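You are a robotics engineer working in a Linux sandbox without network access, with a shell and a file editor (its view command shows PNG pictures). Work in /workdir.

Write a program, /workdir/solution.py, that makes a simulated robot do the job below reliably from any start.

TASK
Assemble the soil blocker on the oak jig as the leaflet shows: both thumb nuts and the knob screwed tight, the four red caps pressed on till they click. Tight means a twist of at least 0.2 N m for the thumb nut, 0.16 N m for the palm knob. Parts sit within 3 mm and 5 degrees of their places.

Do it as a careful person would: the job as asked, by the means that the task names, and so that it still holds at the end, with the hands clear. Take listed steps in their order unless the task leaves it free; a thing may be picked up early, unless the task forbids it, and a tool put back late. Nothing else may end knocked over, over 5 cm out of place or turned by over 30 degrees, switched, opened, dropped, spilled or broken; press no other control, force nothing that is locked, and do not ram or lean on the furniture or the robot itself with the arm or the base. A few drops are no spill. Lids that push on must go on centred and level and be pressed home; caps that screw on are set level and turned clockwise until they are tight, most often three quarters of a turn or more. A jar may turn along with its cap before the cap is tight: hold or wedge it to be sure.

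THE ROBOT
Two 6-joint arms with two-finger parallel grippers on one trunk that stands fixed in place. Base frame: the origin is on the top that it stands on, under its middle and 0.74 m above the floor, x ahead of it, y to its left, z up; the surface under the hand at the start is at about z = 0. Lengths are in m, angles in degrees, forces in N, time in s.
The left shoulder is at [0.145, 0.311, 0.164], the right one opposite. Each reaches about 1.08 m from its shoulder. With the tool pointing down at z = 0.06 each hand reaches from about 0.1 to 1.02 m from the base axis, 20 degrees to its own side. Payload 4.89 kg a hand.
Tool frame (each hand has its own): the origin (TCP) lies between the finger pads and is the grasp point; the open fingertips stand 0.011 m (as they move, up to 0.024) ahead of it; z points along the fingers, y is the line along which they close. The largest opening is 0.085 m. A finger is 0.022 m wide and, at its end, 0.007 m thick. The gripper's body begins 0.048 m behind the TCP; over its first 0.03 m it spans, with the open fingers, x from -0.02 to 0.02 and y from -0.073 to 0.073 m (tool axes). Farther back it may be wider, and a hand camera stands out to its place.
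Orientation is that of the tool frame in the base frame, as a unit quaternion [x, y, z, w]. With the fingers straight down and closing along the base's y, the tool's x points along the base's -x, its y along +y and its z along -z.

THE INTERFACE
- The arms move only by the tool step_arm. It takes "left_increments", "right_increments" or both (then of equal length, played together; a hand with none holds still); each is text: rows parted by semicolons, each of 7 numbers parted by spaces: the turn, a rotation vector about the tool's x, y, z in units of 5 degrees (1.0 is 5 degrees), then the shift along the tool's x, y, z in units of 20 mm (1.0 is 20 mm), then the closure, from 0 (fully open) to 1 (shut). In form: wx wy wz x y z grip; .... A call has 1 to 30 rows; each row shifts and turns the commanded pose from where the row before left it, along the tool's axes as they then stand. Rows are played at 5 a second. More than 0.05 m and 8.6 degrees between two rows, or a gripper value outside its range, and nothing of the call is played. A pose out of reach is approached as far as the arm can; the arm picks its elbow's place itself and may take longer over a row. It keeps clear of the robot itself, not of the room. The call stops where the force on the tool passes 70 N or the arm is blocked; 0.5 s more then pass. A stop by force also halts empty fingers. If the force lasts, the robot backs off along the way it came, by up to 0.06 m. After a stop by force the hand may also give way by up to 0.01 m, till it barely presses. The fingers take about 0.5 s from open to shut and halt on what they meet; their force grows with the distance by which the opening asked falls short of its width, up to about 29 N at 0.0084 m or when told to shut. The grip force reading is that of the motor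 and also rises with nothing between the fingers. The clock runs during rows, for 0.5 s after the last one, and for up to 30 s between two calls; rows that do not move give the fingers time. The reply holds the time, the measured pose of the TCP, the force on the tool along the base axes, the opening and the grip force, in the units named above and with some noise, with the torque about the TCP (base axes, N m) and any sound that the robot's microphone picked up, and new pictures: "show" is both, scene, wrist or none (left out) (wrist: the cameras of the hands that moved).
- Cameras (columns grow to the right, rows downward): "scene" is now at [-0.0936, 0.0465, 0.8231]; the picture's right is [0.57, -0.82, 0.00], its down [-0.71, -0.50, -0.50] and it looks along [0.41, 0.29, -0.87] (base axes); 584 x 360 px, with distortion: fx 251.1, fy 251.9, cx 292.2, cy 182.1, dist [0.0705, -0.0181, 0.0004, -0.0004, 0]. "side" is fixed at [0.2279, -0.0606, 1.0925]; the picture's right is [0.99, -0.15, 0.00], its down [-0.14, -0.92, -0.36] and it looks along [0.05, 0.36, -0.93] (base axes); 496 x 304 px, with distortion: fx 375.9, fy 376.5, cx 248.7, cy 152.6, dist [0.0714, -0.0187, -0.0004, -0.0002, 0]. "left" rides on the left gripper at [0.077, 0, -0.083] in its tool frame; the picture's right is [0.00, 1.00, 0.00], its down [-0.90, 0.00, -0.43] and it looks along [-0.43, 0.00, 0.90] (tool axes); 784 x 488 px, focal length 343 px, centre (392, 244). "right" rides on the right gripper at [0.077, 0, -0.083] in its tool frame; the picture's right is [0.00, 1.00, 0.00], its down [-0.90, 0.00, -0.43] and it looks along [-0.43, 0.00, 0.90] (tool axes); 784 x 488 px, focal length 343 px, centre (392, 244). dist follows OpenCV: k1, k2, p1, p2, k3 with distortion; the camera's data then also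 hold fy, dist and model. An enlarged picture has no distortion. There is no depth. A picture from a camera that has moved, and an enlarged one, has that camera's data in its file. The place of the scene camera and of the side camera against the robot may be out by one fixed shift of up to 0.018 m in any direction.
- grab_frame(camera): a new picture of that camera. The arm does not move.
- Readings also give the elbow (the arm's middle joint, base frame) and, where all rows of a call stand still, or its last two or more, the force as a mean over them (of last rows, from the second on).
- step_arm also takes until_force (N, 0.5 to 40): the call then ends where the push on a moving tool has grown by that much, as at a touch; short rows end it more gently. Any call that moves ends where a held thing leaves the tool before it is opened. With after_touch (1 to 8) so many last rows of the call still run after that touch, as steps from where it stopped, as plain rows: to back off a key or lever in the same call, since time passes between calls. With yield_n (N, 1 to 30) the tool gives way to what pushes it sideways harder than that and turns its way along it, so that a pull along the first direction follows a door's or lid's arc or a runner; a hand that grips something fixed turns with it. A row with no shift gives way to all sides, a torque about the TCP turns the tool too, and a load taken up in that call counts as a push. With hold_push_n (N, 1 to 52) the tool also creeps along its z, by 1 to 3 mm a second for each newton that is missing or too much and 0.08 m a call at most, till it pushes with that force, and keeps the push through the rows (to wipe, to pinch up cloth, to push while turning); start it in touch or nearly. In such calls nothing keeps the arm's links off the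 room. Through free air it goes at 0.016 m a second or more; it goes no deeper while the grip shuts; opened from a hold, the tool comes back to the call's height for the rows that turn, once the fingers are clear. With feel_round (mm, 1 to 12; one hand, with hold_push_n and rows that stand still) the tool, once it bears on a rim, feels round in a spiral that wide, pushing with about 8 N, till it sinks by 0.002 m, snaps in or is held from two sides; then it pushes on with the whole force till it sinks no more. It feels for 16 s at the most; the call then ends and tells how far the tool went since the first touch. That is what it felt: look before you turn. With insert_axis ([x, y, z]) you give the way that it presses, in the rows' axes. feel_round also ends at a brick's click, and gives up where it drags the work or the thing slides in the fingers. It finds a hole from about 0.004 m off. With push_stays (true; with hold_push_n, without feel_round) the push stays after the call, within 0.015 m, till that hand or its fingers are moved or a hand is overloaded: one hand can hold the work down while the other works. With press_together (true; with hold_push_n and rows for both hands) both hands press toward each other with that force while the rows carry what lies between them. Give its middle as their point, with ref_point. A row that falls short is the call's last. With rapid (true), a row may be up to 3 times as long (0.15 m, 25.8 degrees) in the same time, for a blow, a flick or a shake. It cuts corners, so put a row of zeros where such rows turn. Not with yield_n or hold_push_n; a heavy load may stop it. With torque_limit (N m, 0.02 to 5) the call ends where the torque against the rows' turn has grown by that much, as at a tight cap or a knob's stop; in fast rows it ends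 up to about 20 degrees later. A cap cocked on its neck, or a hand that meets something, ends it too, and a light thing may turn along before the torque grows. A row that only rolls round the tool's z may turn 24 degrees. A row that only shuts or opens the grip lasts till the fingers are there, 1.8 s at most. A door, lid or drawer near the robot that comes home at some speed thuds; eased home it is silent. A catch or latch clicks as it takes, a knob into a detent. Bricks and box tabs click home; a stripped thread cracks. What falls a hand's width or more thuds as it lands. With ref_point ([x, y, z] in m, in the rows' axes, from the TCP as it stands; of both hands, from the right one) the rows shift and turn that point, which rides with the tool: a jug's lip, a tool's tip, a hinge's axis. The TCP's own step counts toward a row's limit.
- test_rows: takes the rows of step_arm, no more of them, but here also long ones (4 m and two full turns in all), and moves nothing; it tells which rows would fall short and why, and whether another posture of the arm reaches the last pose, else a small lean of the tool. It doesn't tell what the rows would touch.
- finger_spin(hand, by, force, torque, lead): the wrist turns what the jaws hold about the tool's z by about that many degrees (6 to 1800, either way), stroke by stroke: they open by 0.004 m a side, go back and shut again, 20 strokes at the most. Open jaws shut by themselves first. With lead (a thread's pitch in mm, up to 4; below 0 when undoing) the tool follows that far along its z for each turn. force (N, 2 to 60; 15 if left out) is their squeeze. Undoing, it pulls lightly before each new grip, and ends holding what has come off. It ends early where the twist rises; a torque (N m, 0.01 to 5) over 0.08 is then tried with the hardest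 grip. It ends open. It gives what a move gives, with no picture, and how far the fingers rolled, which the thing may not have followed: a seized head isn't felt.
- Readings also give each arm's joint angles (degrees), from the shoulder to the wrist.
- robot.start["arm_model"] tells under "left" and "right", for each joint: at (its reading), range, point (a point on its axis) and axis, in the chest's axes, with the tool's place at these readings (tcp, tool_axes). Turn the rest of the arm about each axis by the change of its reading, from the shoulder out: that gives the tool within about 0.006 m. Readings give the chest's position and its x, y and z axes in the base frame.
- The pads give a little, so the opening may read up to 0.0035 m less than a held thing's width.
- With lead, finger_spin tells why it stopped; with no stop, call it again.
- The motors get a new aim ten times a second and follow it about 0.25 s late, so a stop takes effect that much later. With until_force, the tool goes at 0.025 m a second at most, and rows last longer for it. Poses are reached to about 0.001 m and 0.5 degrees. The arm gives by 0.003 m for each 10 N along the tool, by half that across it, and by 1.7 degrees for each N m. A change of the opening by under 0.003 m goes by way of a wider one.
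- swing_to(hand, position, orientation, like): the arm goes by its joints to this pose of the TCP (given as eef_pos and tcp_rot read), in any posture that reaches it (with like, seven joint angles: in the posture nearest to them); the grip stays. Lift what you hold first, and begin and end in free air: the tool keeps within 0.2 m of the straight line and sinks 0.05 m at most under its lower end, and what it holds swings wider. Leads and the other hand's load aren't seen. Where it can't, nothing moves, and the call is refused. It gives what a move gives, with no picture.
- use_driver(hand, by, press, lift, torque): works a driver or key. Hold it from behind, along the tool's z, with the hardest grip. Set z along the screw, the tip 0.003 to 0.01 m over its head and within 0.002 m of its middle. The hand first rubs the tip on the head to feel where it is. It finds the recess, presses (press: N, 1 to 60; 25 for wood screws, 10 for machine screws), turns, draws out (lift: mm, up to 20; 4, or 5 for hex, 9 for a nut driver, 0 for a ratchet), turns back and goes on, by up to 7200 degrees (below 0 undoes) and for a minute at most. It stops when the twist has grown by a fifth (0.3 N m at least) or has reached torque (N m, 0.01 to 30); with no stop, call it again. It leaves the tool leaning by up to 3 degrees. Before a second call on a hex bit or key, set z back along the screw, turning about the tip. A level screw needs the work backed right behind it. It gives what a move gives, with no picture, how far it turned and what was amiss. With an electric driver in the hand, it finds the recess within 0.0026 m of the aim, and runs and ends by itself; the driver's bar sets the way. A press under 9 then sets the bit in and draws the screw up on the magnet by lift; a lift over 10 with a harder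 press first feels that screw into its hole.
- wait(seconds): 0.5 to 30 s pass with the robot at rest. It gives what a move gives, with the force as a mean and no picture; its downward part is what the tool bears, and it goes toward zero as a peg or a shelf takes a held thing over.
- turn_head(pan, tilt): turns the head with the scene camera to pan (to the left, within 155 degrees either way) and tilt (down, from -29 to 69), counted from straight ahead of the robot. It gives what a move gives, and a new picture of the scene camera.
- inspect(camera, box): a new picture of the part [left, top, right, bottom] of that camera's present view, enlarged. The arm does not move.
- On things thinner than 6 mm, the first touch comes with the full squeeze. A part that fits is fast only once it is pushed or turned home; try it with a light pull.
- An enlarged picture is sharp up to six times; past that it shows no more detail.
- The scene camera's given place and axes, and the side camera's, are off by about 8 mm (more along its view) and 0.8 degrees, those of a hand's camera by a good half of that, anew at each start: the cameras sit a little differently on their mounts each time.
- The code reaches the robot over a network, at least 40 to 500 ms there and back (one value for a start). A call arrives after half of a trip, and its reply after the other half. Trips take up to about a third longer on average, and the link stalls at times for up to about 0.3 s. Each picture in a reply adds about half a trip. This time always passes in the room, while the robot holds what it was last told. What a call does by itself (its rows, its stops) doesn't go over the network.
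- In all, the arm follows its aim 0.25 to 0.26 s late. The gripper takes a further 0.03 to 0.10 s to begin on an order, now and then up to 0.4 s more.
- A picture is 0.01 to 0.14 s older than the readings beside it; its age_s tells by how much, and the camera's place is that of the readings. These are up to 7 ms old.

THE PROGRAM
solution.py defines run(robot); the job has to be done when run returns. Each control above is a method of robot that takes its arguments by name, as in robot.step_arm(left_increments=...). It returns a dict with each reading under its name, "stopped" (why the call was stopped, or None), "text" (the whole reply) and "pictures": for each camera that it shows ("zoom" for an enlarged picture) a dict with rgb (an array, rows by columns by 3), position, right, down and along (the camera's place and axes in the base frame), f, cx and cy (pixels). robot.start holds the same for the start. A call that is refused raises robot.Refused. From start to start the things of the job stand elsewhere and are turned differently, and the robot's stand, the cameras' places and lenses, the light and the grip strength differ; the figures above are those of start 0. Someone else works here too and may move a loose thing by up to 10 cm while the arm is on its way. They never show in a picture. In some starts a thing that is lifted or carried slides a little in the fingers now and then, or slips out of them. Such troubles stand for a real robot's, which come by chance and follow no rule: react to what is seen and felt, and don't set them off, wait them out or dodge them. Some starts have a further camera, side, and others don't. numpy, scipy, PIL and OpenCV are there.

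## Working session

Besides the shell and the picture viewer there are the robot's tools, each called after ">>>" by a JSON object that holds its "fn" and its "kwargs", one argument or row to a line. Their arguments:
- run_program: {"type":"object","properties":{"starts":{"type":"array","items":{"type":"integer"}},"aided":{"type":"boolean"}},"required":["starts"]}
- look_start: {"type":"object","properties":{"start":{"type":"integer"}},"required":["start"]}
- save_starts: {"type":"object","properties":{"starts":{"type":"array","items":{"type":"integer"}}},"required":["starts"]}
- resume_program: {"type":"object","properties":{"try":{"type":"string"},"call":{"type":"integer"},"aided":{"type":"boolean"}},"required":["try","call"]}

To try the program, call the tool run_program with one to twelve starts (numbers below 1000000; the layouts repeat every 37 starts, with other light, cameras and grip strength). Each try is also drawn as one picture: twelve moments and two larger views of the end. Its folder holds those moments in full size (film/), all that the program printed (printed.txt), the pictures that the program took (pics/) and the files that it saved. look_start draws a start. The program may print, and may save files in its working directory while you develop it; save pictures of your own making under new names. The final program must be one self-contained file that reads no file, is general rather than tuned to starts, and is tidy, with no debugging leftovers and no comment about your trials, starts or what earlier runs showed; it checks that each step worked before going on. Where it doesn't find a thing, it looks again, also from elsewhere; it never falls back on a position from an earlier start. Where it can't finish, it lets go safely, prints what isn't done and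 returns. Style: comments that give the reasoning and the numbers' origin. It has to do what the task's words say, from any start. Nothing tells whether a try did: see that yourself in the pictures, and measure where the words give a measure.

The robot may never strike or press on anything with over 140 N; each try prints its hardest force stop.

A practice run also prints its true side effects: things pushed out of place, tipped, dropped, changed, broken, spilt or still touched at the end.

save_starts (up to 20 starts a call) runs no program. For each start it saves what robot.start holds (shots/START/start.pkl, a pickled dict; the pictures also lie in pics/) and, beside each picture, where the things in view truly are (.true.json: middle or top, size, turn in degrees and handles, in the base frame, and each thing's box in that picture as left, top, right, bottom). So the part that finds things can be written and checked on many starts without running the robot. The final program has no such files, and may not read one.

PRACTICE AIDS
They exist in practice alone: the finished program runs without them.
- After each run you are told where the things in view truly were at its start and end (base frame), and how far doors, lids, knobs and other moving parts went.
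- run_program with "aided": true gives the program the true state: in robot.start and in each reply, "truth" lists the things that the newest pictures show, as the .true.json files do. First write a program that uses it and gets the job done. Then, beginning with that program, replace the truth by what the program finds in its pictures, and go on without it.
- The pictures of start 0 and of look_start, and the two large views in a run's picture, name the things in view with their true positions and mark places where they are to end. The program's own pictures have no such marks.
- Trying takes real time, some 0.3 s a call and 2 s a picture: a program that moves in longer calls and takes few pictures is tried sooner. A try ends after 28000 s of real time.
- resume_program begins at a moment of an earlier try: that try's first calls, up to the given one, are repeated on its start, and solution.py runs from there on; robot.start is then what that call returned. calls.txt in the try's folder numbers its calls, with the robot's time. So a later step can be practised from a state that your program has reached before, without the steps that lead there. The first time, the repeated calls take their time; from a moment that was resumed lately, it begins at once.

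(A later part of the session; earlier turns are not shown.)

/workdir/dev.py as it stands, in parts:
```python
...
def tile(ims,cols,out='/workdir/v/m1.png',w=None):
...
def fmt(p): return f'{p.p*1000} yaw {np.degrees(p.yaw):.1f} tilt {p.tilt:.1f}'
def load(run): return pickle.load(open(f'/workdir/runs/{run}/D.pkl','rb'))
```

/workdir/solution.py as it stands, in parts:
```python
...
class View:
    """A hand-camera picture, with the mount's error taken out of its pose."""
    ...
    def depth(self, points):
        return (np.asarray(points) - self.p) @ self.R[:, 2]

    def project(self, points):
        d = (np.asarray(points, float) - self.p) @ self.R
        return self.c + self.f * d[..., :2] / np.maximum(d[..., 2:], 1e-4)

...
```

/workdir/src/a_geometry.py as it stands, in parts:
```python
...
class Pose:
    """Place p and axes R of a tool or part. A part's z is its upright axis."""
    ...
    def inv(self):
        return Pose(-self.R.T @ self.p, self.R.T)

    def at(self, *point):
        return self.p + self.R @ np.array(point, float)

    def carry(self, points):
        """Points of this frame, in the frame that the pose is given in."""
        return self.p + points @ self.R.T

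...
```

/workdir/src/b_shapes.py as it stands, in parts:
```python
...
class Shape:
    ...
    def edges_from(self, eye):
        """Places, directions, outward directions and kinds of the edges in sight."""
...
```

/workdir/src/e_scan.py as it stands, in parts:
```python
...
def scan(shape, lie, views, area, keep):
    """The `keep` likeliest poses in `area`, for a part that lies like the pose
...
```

```bash
cd /workdir; cat src/f_hand.py; cat mk.sh exp_common.py dev.py t10.py
```

```text
# -------------------------------------------------------------------- hand
def turn_between(a, b):
    """Rotation vector, in the base's axes, that takes axes a to axes b."""
    return Rot.from_matrix(b @ a.T).as_rotvec()


class Hand:
    """The left hand: moves to poses, feels, and takes calibrated pictures."""

    def __init__(self, robot):
        self.robot = robot
        self.mount = np.zeros(6)
        self.bias = np.zeros(3)  # where the camera's data put the TCP, less its reading
        self.read(robot.start)
        self.aim = self.pose  # the commanded pose, which rows count from
        self.closure = 0.0

    def read(self, reply):
        self.pose = Pose(reply["left_eef_pos"] + self.bias,
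                         Rot.from_quat(reply["left_tcp_rot"]).as_matrix())
        self.force = np.array(reply["left_contact_force"])
        self.moment = np.array(reply["left_moment"])
        self.width = reply["left_width"]
        self.stopped = reply["stopped"]
        self.text = reply["text"]

    def play(self, path, still=0, **options):
        """Go through (pose, closure) points, one row each. False if stopped early."""
        path = list(path) + [path[-1]] * still
        for first in range(0, len(path), 30):
            rows, aims = [], [self.aim]
            for pose, closure in path[first:first + 30]:
                # The robot rounds rows to 0.01 degrees and 0.1 mm. Rounding
                # here lets each row make up what the one before it lost.
                step = aims[-1].inv() @ pose
                turn = Rot.from_matrix(step.R).as_rotvec(degrees=True).round(2)
                shift = step.p.round(4)
                rows.append(" ".join(f"{v:.4f}" for v in (*turn / 5, *shift / 0.02, closure)))
                aims.append(aims[-1] @ Pose(shift, Rot.from_rotvec(turn, degrees=True).as_matrix()))
            self.read(self.robot.step_arm(left_increments=";".join(rows), **options))
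            if self.stopped:
                self.aim = self.nearest_on(aims)
                return False
            self.aim, self.closure = aims[-1], closure
        return True

    def nearest_on(self, poses):
        """After a stop the command rests on the path, as far as the tool got."""
        fine = [between(a, b, t) for a, b in zip(poses, poses[1:]) for t in np.linspace(0, 1, 21)]
        return min(fine, key=lambda q: np.linalg.norm(q.p - self.pose.p)
                   + 0.1 * np.linalg.norm(turn_between(q.R, self.pose.R)))

    def line(self, start, goal, step, turn=7.0):
        """Poses along a straight move that starts and ends gently."""
        rows = max(np.linalg.norm(goal.p - start.p) / step,
                   np.linalg.norm(angles(goal.R) - angles(start.R)) / turn)
        speed = np.ones(int(np.ceil(rows)) + 2 if rows > 1 else 1)
        speed[[0, -1]] *= 0.4
        return [between(start, goal, t) for t in np.cumsum(speed) / speed.sum()]

    def move(self, *goals, step=0.035, still=1, **options):
        """Move through the goals in free air."""
        poses = []
        for goal in goals:
            poses += self.line(poses[-1] if poses else self.aim, goal, step)
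        done = self.play([(pose, self.closure) for pose in poses], still, **options)
        # The joints stick by about 1 mm and 0.1 degrees; a larger gap means
        # that the command is no longer where it was thought to be.
        if done and (np.linalg.norm(self.pose.p - self.aim.p) > 0.003
                     or np.linalg.norm(turn_between(self.pose.R, self.aim.R)) > 0.007):
            self.aim = self.pose
        return done

    def settle(self, goal, tip=None, within=0.0003):
        """Move to the goal and nudge until a tool point is level-true to `within`.

        Each nudge lets the sticking joints come to rest anew.
        """
        tip = np.zeros(3) if tip is None else tip
        self.move(goal, step=0.02)
        for _ in range(10):
            miss = goal.at(*tip) - self.pose.at(*tip)
            twist = turn_between(self.pose.R, goal.R)
            if np.hypot(*miss[:2]) < within and abs(twist[2]) < 0.0025:
                break
            axes = Rot.from_rotvec(0.6 * twist).as_matrix() @ self.aim.R
            place = self.aim.at(*tip) + 0.7 * miss - axes @ tip
            self.play([(Pose(place, axes), self.closure)])

    def lower(self, by, force, step=0.002):
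        """Go straight down until the push grows by `force`. True if it did."""
        count = max(1, int(np.ceil(by / step)))
        poses = [self.aim.shifted(-UP * by * (k + 1) / count) for k in range(count)]
        return not self.play([(pose, self.closure) for pose in poses], until_force=force)

    def open_to(self, width):
        self.play([(self.aim, 1 - width / FULL_OPEN)])

    def shut(self):
        self.play([(self.aim, 1.0)], still=1)

    def rest(self):
        """Stand still, for a force reading that is a mean."""
        self.read(self.robot.wait(seconds=0.6))

    def look(self):
        return View(self.robot.grab_frame(camera="left")["pictures"]["left"], self.width, self.mount)

    def camera(self):
        """Where the camera is now."""
        return self.pose @ CAMERA @ Pose(self.mount[3:], Rot.from_rotvec(self.mount[:3]).as_matrix())

    def look_at(self, points, view):
        """An enlarged picture of these points, which `view` shows from here."""
        pixels = view.project(points)
        low, high = pixels.min(0), pixels.max(0)
        rows, columns = view.rgb.shape[:2]
        size = np.array([columns, rows], float)
        half = size / 2 * np.clip(((high - low) / size).max(), 1 / 6, 1)  # sharp up to 6 times
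        middle = np.clip((low + high) / 2, half, size - half)
        box = [int(v) for v in (*(middle - half), *(middle + half))]
        return View(self.robot.inspect(camera="left", box=box)["pictures"]["zoom"], self.width, self.mount)


def angles(axes):
    """Yaw, lean and roll of the tool, in degrees, as down() counts them."""
    return Rot.from_matrix(axes @ down(0).T).as_euler("ZYX", degrees=True)


def between(a, b, t):
    """A pose on the way from a to b. The yaw never goes round by the back,
    where the wrist has its stop."""
    mix = (1 - t) * angles(a.R) + t * angles(b.R)
    return Pose(a.p + t * (b.p - a.p), Rot.from_euler("ZYX", mix, degrees=True).as_matrix() @ down(0))


def grip_pose(point, axes, width, depth):
    """Tool pose that has `point` between the pads, `depth` behind their tips."""
    return Pose(point - axes[:, 2] * (fingertip(width) - depth), axes)
#!/bin/bash
cat /workdir/src/*.py "$@" > /workdir/solution.py
import pickle,json
np.set_printoptions(suppress=True,precision=2,linewidth=170)
PITCH=0.05125
J=np.array([0.2630,0.4694,0])
D={}
def begin(robot):
    h=Hand(robot); h.mount=np.r_[np.radians([0.435,-0.09,-0.28]),np.array([3.75,-0.67,3.27])/1000]
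    h.bias=np.array([0,-0.00055,0.0011]); h.read(robot.start); h.aim=h.pose; h.closure=1-h.width/0.085
    if robot.start['left_grasp_force']>10: h.closure=1.0
    h.closure=float(np.clip(h.closure,0,1))
    return h
def say(h,tag):
    snd=[l for l in h.text.split('\n') if not l.startswith(('time','left','right','chest','head'))]
    j=[l for l in h.text.split('\n') if l.startswith('left_joint')][0][19:]
    print(f'{tag:10s}',h.pose.p*1000,'e',(h.pose.p-h.aim.p)*1000,'f',h.force,'m',h.moment,'w',h.width,j[:7],' '.join(snd)[:110])
def snap(h,tag,*names):
    r=h.robot.grab_frame(camera='left'); D[tag]=r['pictures']['left']
    for t in r['truth']:
        if t['name'] in names and (np.hypot(*(np.array(t['centre'][:2])-J[:2]))<0.13 and t['centre'][0]<0.3 or t['foot_top_z'][0]>0.03): print('      ',t['name'],t['centre'],t['yaw'],t['tilt'],t['foot_top_z'])
def save(): pickle.dump(D,open('D.pkl','wb'))
def zoom(h,tag,P,r=0.04):
    P=np.atleast_2d(P); v=h.look(); 
    pts=np.concatenate([P+d for d in r*np.r_[np.eye(3),-np.eye(3)]])
    px=v.project(pts); low,high=px.min(0),px.max(0); size=np.array([784,488.]); half=size/2*np.clip(((high-low)/size).max(),1/6,1)
    mid=np.clip((low+high)/2,half,size-half)
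    D[tag]=h.robot.inspect(camera='left',box=[int(v) for v in (*(mid-half),*(mid+half))])['pictures']['zoom']; D[tag]['tool']=(h.pose.p,h.pose.R)
import glob,pickle,json,time,os,sys
for _f in sorted(glob.glob('/workdir/src/*.py')):
    exec(compile(open(_f).read(),_f,'exec'))
np.set_printoptions(suppress=True,precision=2,linewidth=170)
def truth(s):
    T={}
    for f in glob.glob(f'/workdir/shots/{s}/pics/*.true.json'):
        for t in json.load(open(f))['things']: T[(t['name'],tuple(t['centre']))]=t
    return list(T.values())
def tile(ims,cols,out='/workdir/v/m1.png',w=None):
    ims=[np.clip(i,0,255).astype(np.uint8) for i in ims]
    ims=[np.dstack([i]*3) if i.ndim==2 else i for i in ims]
    if w: ims=[cv2.resize(i,(w,i.shape[0]*w//i.shape[1]),interpolation=cv2.INTER_AREA) for i in ims]
    H=max(i.shape[0] for i in ims);W=max(i.shape[1] for i in ims)
    M=np.zeros((-(-len(ims)//cols)*H,cols*W,3),np.uint8)
    for k,i in enumerate(ims):
        r,c=divmod(k,cols);M[r*H:r*H+i.shape[0],c*W:c*W+i.shape[1]]=i
    cv2.imwrite(out,M[...,::-1])
M0=np.r_[np.radians([0.435,-0.09,-0.28]),np.array([3.75,-0.67,3.27])/1000]
def draw(v,items,k=2,fingers_too=False):
    im=cv2.resize(v.rgb,None,fx=k,fy=k,interpolation=cv2.INTER_CUBIC)
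    def dots(P,col):
        for q in v.project(P):
            if abs(q).max()<5000: cv2.circle(im,tuple(np.round(((q+.5)*k-.5)*8).astype(int)),12*k,col,-1,cv2.LINE_AA,3)
    for shape,pose in items:
        P=pose.carry(shape.edges_from(pose.inv().carry(v.p))[0]); dots(P[v.shows(P)],(0,255,255))
    if fingers_too:
        for f in v.fingers:
            q=v.project(v.tool.carry(f.hull.points)); q=q[abs(q).max(1)<1e4]
            if len(q)>2: cv2.polylines(im,[cv2.convexHull((q*k).astype(np.int32))],True,(255,0,255),k)
    return im
def fmt(p): return f'{p.p*1000} yaw {np.degrees(p.yaw):.1f} tilt {p.tilt:.1f}'
def load(run): return pickle.load(open(f'/workdir/runs/{run}/D.pkl','rb'))
from dev import *
BENCH=[(0.03,0.68),(-0.12,0.70)]
for s in map(int,sys.argv[1:]):
    D=load(f'009_start{s}'); m=pickle.load(open(f'runs/009_start{s}/mount.pkl','rb'))
    m=m[0] if isinstance(m,tuple) else m
    V=[View(p,0.085,m) for p in D]; print('start',s)
    for shape,z,n in [(JIG,0,1),(MOULD,0,1),(EJECTOR,0.006,4),(GUIDE_BAR,0.014,1),(PRESS_BAR,0.014,1),(NUT,0.008,2),(SPRING,0.008,4),(CAP,0.008,4),(KNOB,0,1)]:
        t=time.time(); c=scan(shape,Pose([0,0,z]),V,BENCH,n+3); t1=time.time()
        f=[fit(shape,p,V,(4,4,3,0,0,4)) for sc,p in c]
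        print(f'{shape.name:10s}{t1-t:.1f} {time.time()-t1:.1f}s',' '.join(f'{sc:.2f}/{q:.2f}'+('|' if i==n-1 else '') for i,((sc,_),(p,q)) in enumerate(zip(c,f))),fmt(f[0][0]))
```

```bash
cd /workdir; ls runs; cat e9.py e10.py e11.py | head -220
```

```text
002_start0
003_start0
004_start0
005_start0
006_start0
007_start0
008_start0
009_start0
009_start1
009_start2
009_start3
009_start4
009_start5
010_start0
011_start0
012_start0
013_start0
014_start0
015_start0
016_start0
017_start0
018_start0
019_start0
020_start0
021_start0
022_start0
023_start0
024_start0
025_start1
025_start2
025_start3
025_start4
025_start5
025_start6
025_start7
025_start8
026_start1
026_start2
027_start1
027_start3
027_start4
027_start5
027_start6
027_start7
def run(robot):
    h=begin(robot)
    h.open_to(0.034); h.move(h.aim.at_height(0.27),step=0.02)
    G=Pose([0.2634,0.4693,0],spin(np.radians(89.4)))
    for k,xy in enumerate([(0.384,0.189),(0.3282,0.198),(0.374,0.126),(0.318,0.135)]):
        P=np.array([*xy,0.008])
        g=grip_pose(P+UP*0.053,down(0,25),0.015,0.014)
        h.move(h.aim.at_height(0.30),g.at_height(0.30)); h.open_to(0.03); h.settle(g.shifted(UP*0.05)); zoom(h,f's{k}_hover',[P,P+UP*0.065],0.02); h.settle(g); h.shut(); say(h,'shut'); zoom(h,f's{k}_grip',[P,P+UP*0.065],0.02)
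        h.move(g.shifted(UP*0.04),step=0.01); h.move(g.at_height(0.30))
        T=G.at((1.5-k)*PITCH,0,0.115)
        t=grip_pose(T+UP*0.053,down(0,25),0.015,0.014)
        h.move(t.at_height(0.30)); h.settle(t.shifted(UP*0.091)); zoom(h,f's{k}_over',[T+UP*0.08,T+UP*0.16],0.02)
        h.lower(0.096,4,0.005); say(h,'down'); print((h.pose.p-t.p)*1000)
        if h.pose.p[2]>t.p[2]+0.005: print('NOT SEATED'); break
        h.open_to(0.03); h.move(h.aim.at_height(0.26),step=0.02); snap(h,f's{k}_done','spring')
    else:
        B=Pose([0.4135,0.4679,0.019],spin(np.radians(94.8)))
        g=grip_pose(B.at(0,0,0.003),down(94.8-180,10),0.024,0.007)
        h.move(h.aim.at_height(0.28),g.at_height(0.28)); h.open_to(0.036); h.settle(g.at_height(0.10)); snap(h,'p_hover'); h.settle(g); h.shut(); say(h,'shut'); snap(h,'p_grip')
        h.move(g.shifted(UP*0.03),step=0.01);h.move(g.at_height(0.25),step=0.02)
        t=grip_pose(G.at(0,0,0.188),down(89.4-180,10),0.024,0.007)
        h.move(t.at_height(0.25),step=0.02); h.settle(t.shifted(UP*0.026)); h.rest(); say(h,'over'); snap(h,'p_over','press bar')
        h.lower(0.034,4,0.003); say(h,'down'); print((h.pose.p-t.p)*1000);snap(h,'p_down','press bar')
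        if h.pose.p[2]<t.p[2]+0.005:
            h.open_to(0.036); h.move(h.aim.at_height(0.27),step=0.02); snap(h,'p_done','press bar','spring')
    h.rest()
    save()
def run(robot):
    h=begin(robot)
    G=Pose([0.2632,0.4692,0],spin(np.radians(89.9)))
    for k,xy in enumerate([(0.271,0.207),(0.215,0.216)]):
        P=np.array([*xy,0.008])
        g=grip_pose(P+UP*0.0226,down(0,25),0.016,0.0165)
        h.move(h.aim.at_height(0.28),g.at_height(0.28)); h.open_to(0.03); h.settle(g.shifted(UP*0.03)); zoom(h,f'c{k}_hover',P,0.03); h.settle(g); h.shut(); say(h,'shut'); zoom(h,f'c{k}_grip',P,0.03)
        h.move(g.shifted(UP*0.04),step=0.01); h.move(g.at_height(0.26))
        T=G.at((1.5-k)*PITCH,0,0.200)
        t=grip_pose(T+UP*0.0226,down(0,25),0.016,0.0165)
        h.move(t.at_height(0.26)); h.settle(t.shifted(UP*0.005)); zoom(h,f'c{k}_over',T,0.03); snap(h,'x','push cap')
        h.lower(0.02,3,0.002); say(h,'down'); print((h.pose.p-t.p)*1000); snap(h,'x','push cap')
        for i in range(14):
            h.play([(h.aim.shifted(-UP*0.001),1.0)],still=2)
            snd=[l for l in h.text.split('\n') if not l.startswith(('time','left','right','chest','head'))]
            print(f'{(h.aim.p-t.p)[2]*1000:.1f}',(h.pose.p-t.p)*1000,h.force,snd)
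            if snd or h.force[2]>30: break
        snap(h,'x','push cap','press bar'); zoom(h,f'c{k}_down',T,0.03)
        h.open_to(0.03); h.move(h.aim.at_height(0.27),step=0.02); snap(h,f'c{k}_done','push cap')
    h.move(Pose([0.28,0.3,0.28],down(0,25)),Pose([0.22,0.05,0.15],down(0,25))); snap(h,'k_look'); print([ (t['name'],t['centre']) for t in robot.grab_frame(camera='left')['truth'] if 'knob' in t['name']])
    h.rest()
    save()
def run(robot):
    h=begin(robot)
    K=np.array([0.1470,0.0528,0])
    for i,(yaw,lean,p) in enumerate([(0,-25,[0.02,0,0.10]),(-90,-30,[0,0.04,0.075]),(0,45,[0.01,0,0.12])]):
        if i==0: continue
        h.move(Pose(K+p,down(yaw,lean))); zoom(h,f'k_side{i}',K+UP*0.023,0.035)
    g=grip_pose(K+UP*0.046,down(0,25),0.042,0.0165)
    h.move(g.at_height(0.13)); h.open_to(0.06); h.settle(g.shifted(UP*0.04)); zoom(h,'k_hover',K+UP*0.03,0.04); h.settle(g); h.shut(); say(h,'shut'); zoom(h,'k_grip',K+UP*0.03,0.04)
    h.move(g.shifted(UP*0.04),step=0.01); h.move(g.at_height(0.30))
    T=np.array([0.2634,0.4694,0.202])
    t=grip_pose(T+UP*0.046,down(20,25),0.042,0.0165)
    h.move(Pose([0.32,0.3,0.3],g.R),t.at_height(0.30)); h.settle(t.shifted(UP*0.006)); zoom(h,'k_over',T+UP*0.03,0.04); snap(h,'x','palm knob')
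    h.lower(0.02,3,0.002); say(h,'down'); print((h.pose.p-t.p)*1000); snap(h,'x','palm knob')
    S=T*[1,1,0]
    def about(pose,deg,dz=0): 
        R=spin(np.radians(deg)); return Pose(S+R@(pose.p-S)+UP*dz,R@pose.R)
    start=h.aim; A=80; T=np.arange(1,11)/10
    for k in range(45):
        dz=-0.00125*A/360
        done=h.play([(about(start,-A*t,dz*t),1.0) for t in T],still=2,torque_limit=0.25)
        tq=h.moment[2]+np.cross(h.pose.p-S,h.force)[2]
        if k%5==0 or abs(tq)>0.08 or not done: say(h,f's{k} {tq:.2f}')
        if not done: break
        c=1-0.052/0.085
        start=start.shifted(UP*dz)
        h.play([(h.aim,c)]+[(about(start,-A*(1-t)),c) for t in T]+[(start,c),(start,1.0)])
    print(h.text[:500]); h.rest(); print(h.moment, (h.pose.p-t.p)*1000)
    h.open_to(0.06); h.move(h.aim.at_height(0.31)); snap(h,'k_done','palm knob','press bar')
    h.rest()
    save()
```

View /workdir/start0/pics/000_side.png

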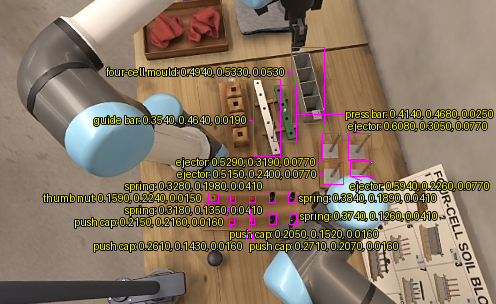

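```bash
cd /workdir; for f in e3.py e4.py e5.py e6.py e7.py e7b.py e8.py; do echo "#### $f"; cat $f; done | cut -c1-260
```

```text
#### e3.py
def run(robot):
    h=begin(robot)
    robot.step_arm(right_increments=';'.join(['0 0 0 0.5 -2 0 0']*7))
    g=grip_pose(np.array([0.4940,0.5324,0.070]),down(-89,10),0.054,0.016)
    h.move(g.at_height(0.22)); snap(h,'m_hover'); h.settle(g.at_height(0.13)); h.settle(g); h.shut(); say(h,'shut'); snap(h,'m_grip')
    h.move(g.shifted(UP*0.10),step=0.02); say(h,'lift'); snap(h,'m_lift','four-cell mould')
    t=grip_pose(J+[0,0,0.070+0.020],down(-90,10),0.054,0.016)
    h.move(t.shifted(UP*0.08),step=0.02); h.settle(t.shifted(UP*0.06)); say(h,'over'); snap(h,'m_over','four-cell mould')
    h.lower(0.066,6,0.004); say(h,'down'); snap(h,'m_down','four-cell mould')
    h.open_to(0.085); h.move(h.aim.at_height(0.22)); snap(h,'m_done','four-cell mould')
    for k,(a,b) in enumerate([(-1,1),(-1,-1),(1,1),(1,-1)]):
        E=np.array([0.5283,0.31825,0.133])+spin(np.radians(-10))@[0.04*(a+1),0.04*(b-1),0]
        g=grip_pose(E,down(80,25),0.008,0.016)
        h.move(h.aim.at_height(0.27),g.at_height(0.27)); h.open_to(0.04); snap(h,f'e{k}_hover'); h.settle(g.at_height(0.19))
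        h.settle(g); zoom(h,f'e{k}_at',[E,E-UP*0.115]); h.shut(); say(h,'shut'); zoom(h,f'e{k}_grip',[E,E-UP*0.115])
        h.move(g.at_height(0.30),step=0.02); say(h,'lift')
        t=grip_pose(J+[0,(1.5-k)*PITCH,0.133+0.052],down(0,25),0.008,0.016)
        h.move(h.aim.at_height(0.35),t.at_height(0.35),step=0.025); h.settle(t.shifted(UP*0.042)); say(h,'over'); snap(h,f'e{k}_over','ejector'); zoom(h,f'e{k}_overz',J+[0,(1.5-k)*PITCH,0.105])
        h.lower(0.048,4,0.003); say(h,'down'); 
        if h.pose.p[2]>t.p[2]+0.005: print('NOT SEATED'); break
        h.open_to(0.03); h.move(h.aim.at_height(0.27)); snap(h,f'e{k}_done','ejector')
    save()
#### e4.py
def run(robot):
    h=begin(robot)
    B=Pose([0.3544,0.4631,0.019],spin(np.radians(94.9)))
    g=grip_pose(B.at(-PITCH,0,0),down(94.9,0),0.024,0.004)
    h.move(h.aim.at_height(0.28),g.at_height(0.28)); h.open_to(0.034); h.settle(g.at_height(0.10)); snap(h,'g_hover'); h.settle(g); say(h,'at'); snap(h,'g_at')
    h.rest(); say(h,'rest'); h.shut(); say(h,'shut'); snap(h,'g_grip')
    h.move(g.shifted(UP*0.03),step=0.01); h.rest(); say(h,'lift'); snap(h,'g_lift','guide bar')
    h.move(g.at_height(0.24),step=0.02); say(h,'lift'); snap(h,'g_lift2','guide bar')
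    t=grip_pose(J+[0.0005,-PITCH,0.110],down(90,0),0.024,0.004)
    h.move(t.at_height(0.24),step=0.02); h.settle(t.at_height(0.232)); h.rest(); say(h,'over'); snap(h,'g_over','guide bar'); zoom(h,'g_overz',[J+[0,0,0.21],J+[0,0.13,0.21]],0.02)
    save()
#### e5.py
def run(robot):
    h=begin(robot)
    t=grip_pose(J+[0.0003,-PITCH-0.0012,0.110],down(90,0),0.024,0.004)
    h.settle(t.at_height(0.232)); say(h,'over')
    for z in (0.215,0.19,0.16,0.148,0.125):
        hit=h.lower(h.aim.p[2]-z,5,0.004); say(h,'down')
        if hit: break
        h.settle(t.at_height(z))
    snap(h,'g_down','guide bar')
    if h.pose.p[2]<0.133:
        h.open_to(0.034); h.move(h.aim.at_height(0.24),step=0.015); say(h,'up'); snap(h,'g_done','guide bar')
        h.move(Pose([0.30,0.47,0.27],down(0,25))); snap(h,'g_done2','guide bar')
        h.move(Pose([0.27,0.30,0.27],down(0,25)),Pose([0.20,0.2,0.16],down(0,25))); snap(h,'n_look'); print([ (t['name'],t['centre']) for t in robot.grab_frame(camera='left')['truth'] if 'nut' in t['name'] or 'knob' in t['name']])
        h.rest()
    save()
#### e6.py
def nutgrip(foot,yaw): return grip_pose(foot+UP*0.0176,down(yaw,45),0.025,0.011)
def run(robot):
    h=begin(robot)
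    N=np.array([0.159,0.2245,0.008])
    g=nutgrip(N,-24)
    h.move(g.at_height(0.12)); h.open_to(0.04); h.settle(g.shifted(UP*0.03)); zoom(h,'n_hover',N,0.03); h.settle(g); say(h,'at'); zoom(h,'n_at',N,0.03)
    h.shut(); say(h,'shut'); zoom(h,'n_grip',N,0.03)
    h.move(g.shifted(UP*0.03),step=0.01); h.move(g.at_height(0.27))
    S=J+[0.0003,0.120,0.125]
    t=nutgrip(S,20)
    h.move(Pose([0.30,0.35,0.27],down(0,45)),t.at_height(0.27)); h.settle(t.shifted(UP*0.006)); say(h,'over'); snap(h,'n_over','thumb nut'); zoom(h,'n_overz',S,0.025)
    h.lower(0.018,3,0.002); say(h,'down'); print((h.pose.p-t.p)*1000); snap(h,'n_down','thumb nut');zoom(h,'n_downz',S,0.025)
    h.rest()
    save()
#### e7.py
def run(robot):
    h=begin(robot)
    S=J+[0.0003,0.1197,0]
    def about(pose,deg,dz=0): 
        R=spin(np.radians(deg)); return Pose(S+R@(pose.p-S)+UP*dz,R@pose.R)
    start=h.aim; A=32
    for k in range(90):
        dz=-0.001*A/360
        h.play([(about(start,-A*t,dz*t),1.0) for t in (0.2,0.4,0.6,0.8,1)],still=2)
        tq=h.moment[2]+np.cross(h.pose.p-S,h.force)[2]
        if k%8==0 or abs(tq)>0.08: say(h,f's{k} {tq:.2f}')
        if k%16==0: snap(h,f's{k}','thumb nut')
        if abs(tq)>0.25: break
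        c=1-0.033/0.085
        start=start.shifted(UP*dz)
        h.play([(h.aim,c)]+[(about(start,-A*(1-t)),c) for t in (0.25,0.5,0.75,1)]+[(start,c),(start,1.0)])
    snap(h,f'end','thumb nut')
    h.rest(); print(h.text[:330])
    save()
#### e7b.py
def run(robot):
    h=begin(robot)
    S=J+[0.0008,0.1197,0]
    def about(pose,deg,dz=0): 
        R=spin(np.radians(deg)); return Pose(S+R@(pose.p-S)+UP*dz,R@pose.R)
    c=1-0.033/0.085
    h.play([(h.aim,c)]); h.move(h.aim.shifted(UP*0.002))
    start=about(h.aim,32); A=32
    for k in range(4):
        h.play([(h.aim,c)]+[(about(start,-A*(1-t)),c) for t in (0.25,0.5,0.75,1)]+[(start,c),(start,1.0)])
        out=[]
        for t in np.arange(1,9)/8:
            h.play([(about(start,-A*t),1.0)],still=2)
            out.append(h.moment[2]+np.cross(h.pose.p-S,h.force)[2])
            if 'sound' in h.text or 'crack' in h.text: print(h.text[:200])
        print(np.array(out)); snap(h,f's{k}','thumb nut')
    print(h.text)
#### e8.py
def run(robot):
    h=begin(robot)
    def test(r,n=3):
        a=h.pose
        for k in range(n): h.read(robot.step_arm(left_increments=';'.join([' '.join(f'{v:.5f}' for v in r)+' 0']*30)))
        d=a.inv()@h.pose
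        print(r,np.round(np.r_[Rot.from_matrix(d.R).as_rotvec(degrees=True)/5,d.p/0.02]/30/n,4).tolist())
    test([0,0,0,0.004,-0.014,0.0008]); test([0,0,0,-0.002,0.016,-0.0065]); test([0.004,-0.014,0.027,0,0,0]); test([-0.004,0.016,-0.023,0,0,0])
    h.aim=h.pose
    def rep(tag):
        print(tag,(h.pose.p-h.aim.p)*1000,np.degrees(turn_between(h.aim.R,h.pose.R)))
    def go(g): h.play([(p,0.5) for p in h.line(h.aim,g,0.035)],still=2)
    a=Pose([0.45,0.45,0.25],down(20,45)); b=Pose([0.45,0.25,0.25],down(-40,25)); c=Pose([0.55,0.35,0.33],down(90,0))
    for k in range(5):
        go(a); rep('a'); go(b); go(c)
```

```bash
cd /workdir; cat showD.py; python3 -c "
from dev import *
for r in ['007','012','013','014','015','022','023','024']:
    print(r,list(load(r+'_start0').keys()))
"; python3 - <<'E'
import pickle
d=pickle.load(open('/workdir/shots/0/start.pkl','rb'))
print(d.keys()); print(d['arm_model'])
E
```

```text
import pickle,sys,cv2,numpy as np
D=pickle.load(open(sys.argv[1],'rb')); cols=int(sys.argv[2]); w=int(sys.argv[3])
idx=[int(a) if a.isdigit() else a for a in sys.argv[4:]] or (list(D) if isinstance(D,dict) else range(len(D)))
ims=[]
for i in idx:
    im=cv2.resize(D[i]['rgb'][...,::-1],(w,w*488//784),interpolation=cv2.INTER_AREA); cv2.putText(im,str(i),(4,18),0,0.6,(255,255,0),2); ims.append(im)
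while len(ims)%cols: ims.append(ims[0]*0)
cv2.imwrite('/workdir/v/m1.png',np.vstack([np.hstack(ims[i:i+cols]) for i in range(0,len(ims),cols)]))
007 ['jigtop', 'jigtop0', 'jigtop1', 'jigtop2', 'jigtop3', 'jigside', 'jigside0', 'jigside1', 'jigside2', 'jigside3', 'bars', 'bars0', 'bars1', 'bars2', 'bars3', 'mouldtop', 'mouldtop0', 'mouldtop1', 'mouldtop2', 'mouldtop3', 'mouldside', 'mouldside0', 'mouldside1', 'mouldside2', 'mouldside3', 'rod', 'rod0', 'rod1', 'spring', 'spring0', 'spring1', 'spring2', 'small', 'small0', 'small1', 'small2', 'small3']
012 ['m_hover', 'm_grip', 'm_lift', 'm_over', 'm_down', 'm_done', 'e0_hover', 'e0_at', 'e0_grip', 'e0_over', 'e0_overz', 'e0_done', 'e1_hover', 'e1_at', 'e1_grip', 'e1_over', 'e1_overz', 'e1_done', 'e2_hover', 'e2_at', 'e2_grip', 'e2_over', 'e2_overz', 'e2_done', 'e3_hover', 'e3_at', 'e3_grip', 'e3_over', 'e3_overz', 'e3_done']
013 ['g_hover', 'g_at', 'g_grip', 'g_lift', 'g_lift2', 'g_over', 'g_overz']
014 ['g_down', 'g_done', 'g_done2', 'n_look']
015 ['n_hover', 'n_at', 'n_grip', 'n_over', 'n_overz', 'n_down', 'n_downz']
022 ['s0_hover', 's0_grip', 's0_over', 's0_done', 's1_hover', 's1_grip', 's1_over', 's1_done', 's2_hover', 's2_grip', 's2_over', 's2_done', 's3_hover', 's3_grip', 's3_over', 's3_done', 'p_hover', 'p_grip', 'p_over', 'p_down', 'p_done']
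023 ['c0_hover', 'c0_grip', 'c0_over', 'x', 'c0_down', 'c0_done', 'c1_hover', 'c1_grip', 'c1_over', 'c1_down', 'c1_done', 'k_look']
024 ['k_side1', 'k_side2', 'k_hover', 'k_grip', 'k_over', 'x', 'k_done']
dict_keys(['stopped', 'text', 'time', 'left_eef_pos', 'left_tcp_rot', 'left_contact_force', 'left_moment', 'left_width', 'left_grasp_force', 'left_joint angles', 'left_elbow', 'right_eef_pos', 'right_tcp_rot', 'right_contact_force', 'right_moment', 'right_width', 'right_grasp_force', 'right_joint angles', 'right_elbow', 'chest position', 'chest axes', 'head pan, tilt', 'pictures', 'arm_model'])
{'left': {'at': [-37.94, -19.72, 0.0, 108.4, 88.69, 89.99, -37.94], 'range': [[-170.0, 170.0], [-95.0, 112.0], [0.0, 0.0], [2.0, 164.0], [-66.0, 273.0], [-170.0, 170.0], [-175.0, 175.0]], 'point': [[0.06, 0.42, 0.0], [0.1449, 0.3112, 0.0], [0.1449, 0.3112, 0.0], [-0.0488, 0.3263, 0.4001], [0.2603, 0.5673, 0.4091], [0.3384, 0.4671, 0.4091], [0.4172, 0.5286, 0.3091]], 'axis': [[0.0, 0.0, -1.0], [-0.6149, 0.7886, 0.0], [0.0, 0.0, 0.0], [-0.6149, 0.7886, 0.0], [0.6149, -0.7886, 0.0], [0.7886, 0.6149, 0.0], [-0.0001, 0.0001, 1.0]], 'slides': [False, False, False, False, False, False, False], 'tcp': [0.4172, 0.5286, 0.1671], 'tool_axes': [[-1.0, 0.0, -0.0001], [0.0, 1.0, -0.0001], [0.0001, -0.0001, -1.0]]}, 'right': {'at': [40.75, 7.47, 0.0, 85.86, 93.32, 90.0, 40.75], 'range': [[-170.0, 170.0], [-95.0, 112.0], [0.0, 0.0], [2.0, 164.0], [-66.0, 273.0], [-170.0, 170.0], [-175.0, 175.0]], 'point': [[0.06, -0.42, 0.0], [-0.0301, -0.3155, 0.0], [-0.0301, -0.3155, 0.0], [0.0973, -0.3786, 0.4214], [0.3937, -0.1232, 0.3987], [0.3108, -0.027, 0.3987], [0.3866, 0.0383, 0.2986]], 'axis': [[0.0, 0.0, 1.0], [-0.6528, 0.7576, 0.0], [0.0, 0.0, 0.0], [-0.6528, 0.7576, 0.0], [0.6528, -0.7576, 0.0], [-0.7576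, -0.6528, 0.0001], [-0.0001, -0.0001, -1.0]], 'slides': [False, False, False, False, False, False, False], 'tcp': [0.3866, 0.0383, 0.1566], 'tool_axes': [[-1.0, 0.0, 0.0001], [0.0, 1.0, -0.0001], [-0.0001, -0.0001, -1.0]]}}
```

```bash
cd /workdir; python3 showD.py runs/012_start0/D.pkl 3 520 m_hover m_grip m_over m_done e0_hover e0_at e0_grip e0_over e1_done; cp v/m1.png v/a.png; python3 - <<'E'
from dev import *
ims=[]
for r,ks in [('013',['g_hover','g_grip','g_over']),('015',['n_hover','n_grip','n_over']),('022',['s0_hover','s0_grip','s0_over','p_hover','p_grip','p_over']),('023',['c0_hover','c0_grip','c0_over'])]:
    D=load(r+'_start0'); ims+=[D[k]['rgb'] for k in ks]
tile(ims,3,'v/b.png',w=520)
E
```

```text
(no output)
```

View /workdir/v/a.png

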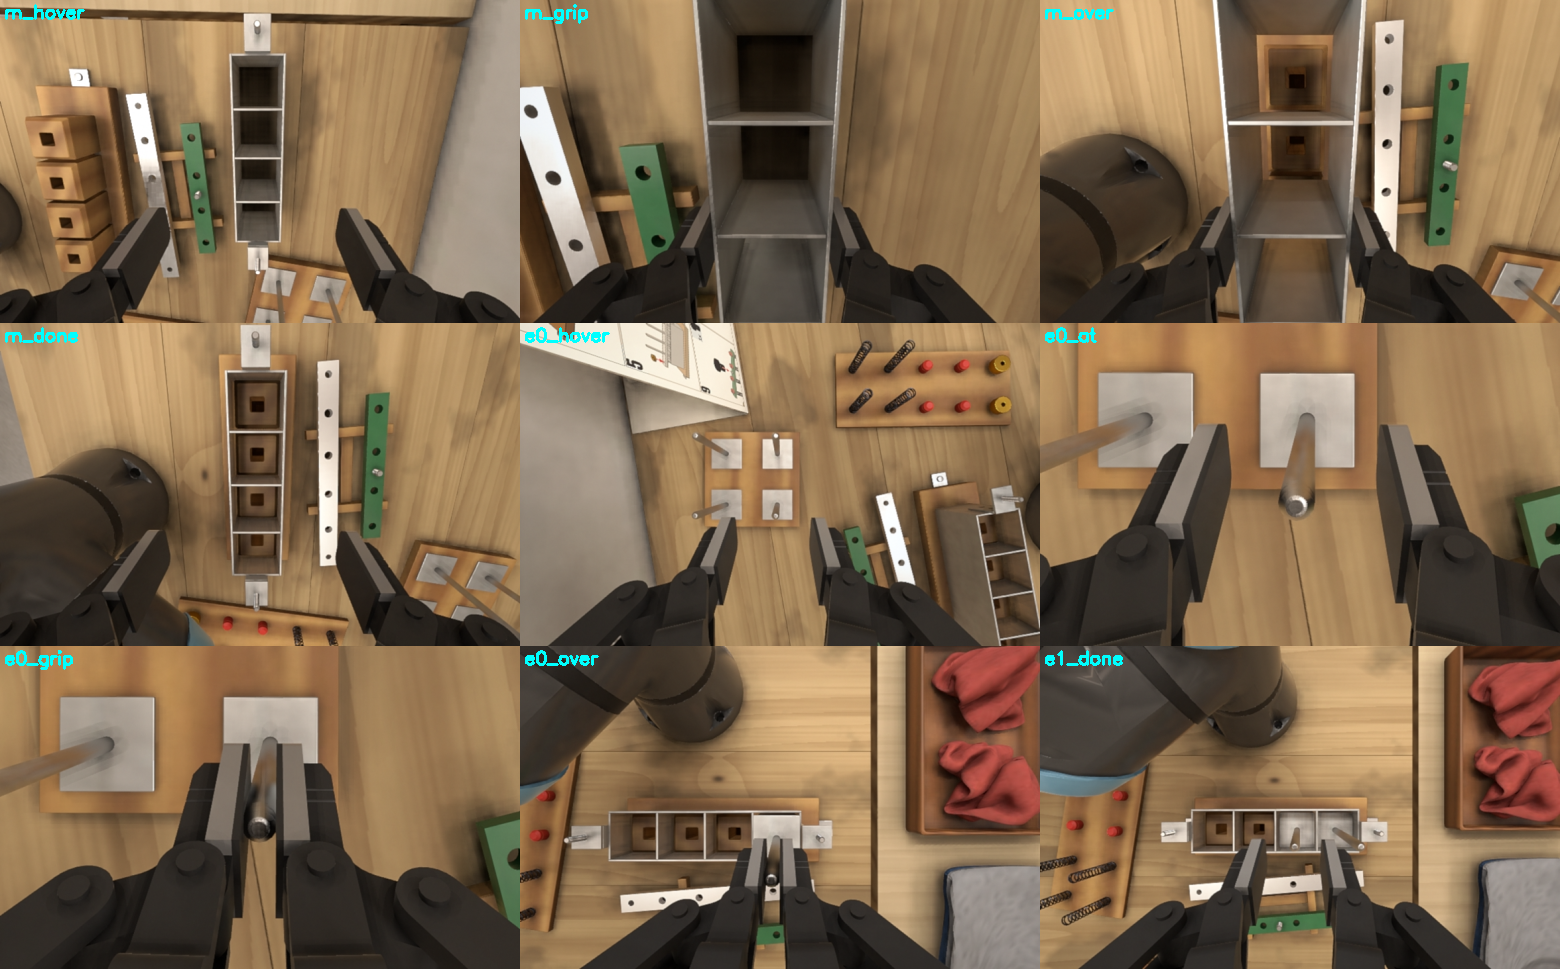

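View /workdir/v/b.png

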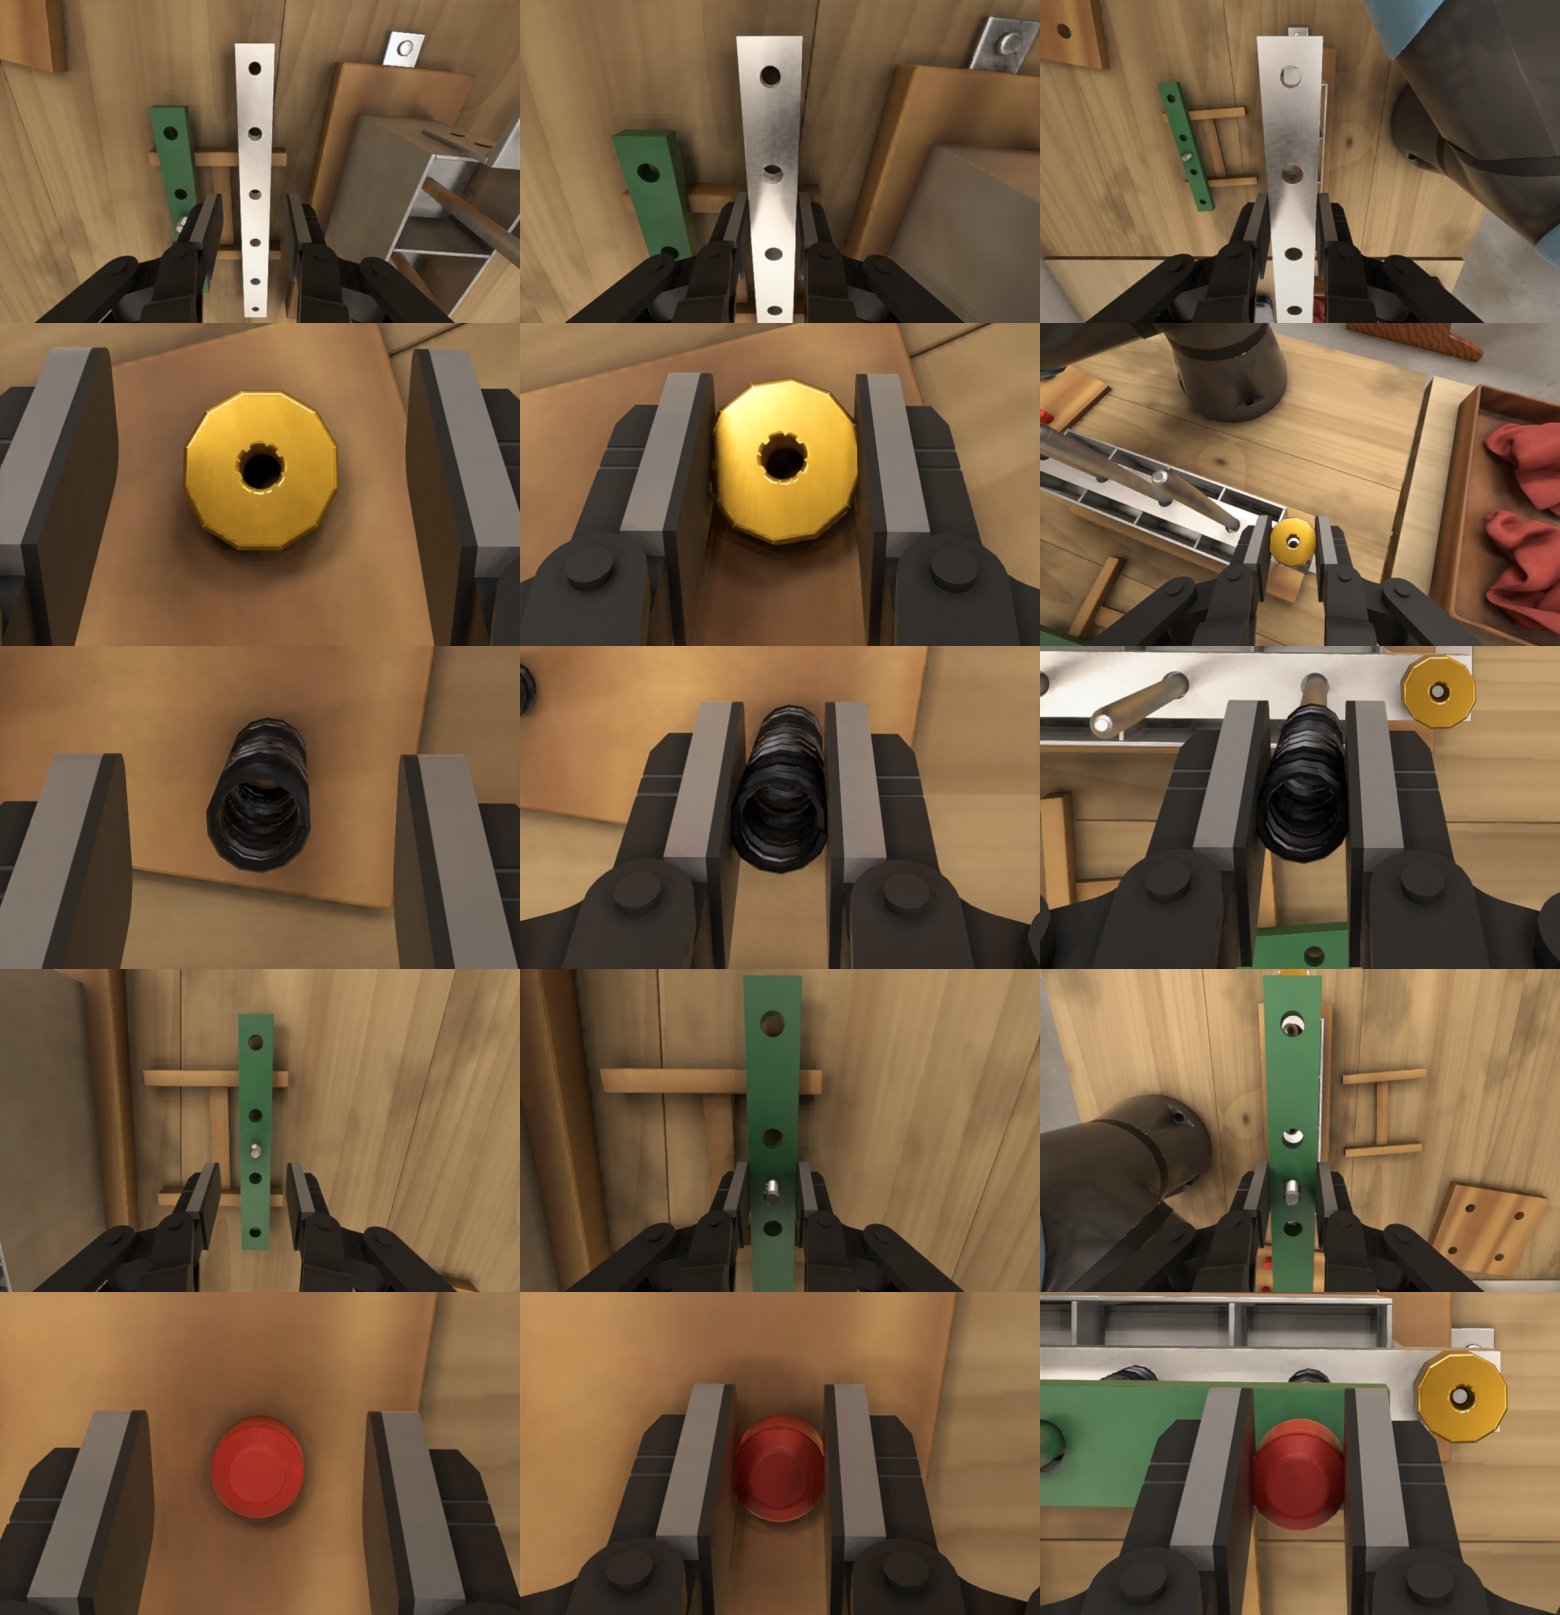

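```bash
cd /workdir; cat >> dev.py <<'E'
def survey(s):
    D=load(f'009_start{s}'); m=pickle.load(open(f'/workdir/runs/009_start{s}/mount.pkl','rb'))
    m=m[0] if isinstance(m,tuple) else m
    return [View(p,0.085,m) for p in D]
def crop(v,P,r,items=(),size=200):
    c=v.project(P); k=size/(2*r*v.f/v.depth(P))
    M=np.array([[k,0,size/2-k*c[0]],[0,k,size/2-k*c[1]]])
    im=cv2.warpAffine(v.rgb,M,(size,size),flags=cv2.INTER_CUBIC)
    for shape,pose in items:
        Q=pose.carry(shape.edges_from(pose.inv().carry(v.p))[0]); Q=Q[v.shows(Q)]
        for q in v.project(Q)@M[:,:2].T+M[:,2]:
            if abs(q).max()<4000: cv2.circle(im,tuple(np.round(q*8).astype(int)),7,(0,255,255),-1,cv2.LINE_AA,3)
    return im
E
cat > t11.py <<'E'
from dev import *
BENCH=[(0.03,0.68),(-0.12,0.70)]
ims=[]
for s in range(6):
    V=survey(s)
    c=scan(NUT,Pose([0,0,.008]),V,BENCH,2)
    p,q=fit(NUT,c[0][1],V,(4,4,1,0,0,0)); print(s,fmt(p),q,c[0][0])
    row=[crop(v,p.at(0,0,.007),0.025,[(NUT,p)],170) for v in V if v.shows(p.at(0,0,.007)[None])[0]]
    ims+=(row+[row[0]*0]*8)[:7]
tile(ims,7)
E
python3 t11.py
```

```text
0 [157.89 224.1    7.8 ] yaw 0.0 tilt 0.0 0.47357829377055166 0.3394426703453064
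1 [158.21 127.46   7.92] yaw 0.0 tilt 0.0 0.51554683316499 0.41706275939941406
2 [170.83 232.88   8.54] yaw 0.0 tilt 0.0 0.46163126315389363 0.38176947832107544
3 [149.63 139.76   8.04] yaw 0.0 tilt 0.0 0.5632379838498309 0.45516717433929443
4 [143.46  79.22   8.19] yaw 0.0 tilt 0.0 0.6014492753623188 0.45223477482795715
5 [127.82 264.29   8.57] yaw 0.0 tilt 0.0 0.4778766735603935 0.41162973642349243
```

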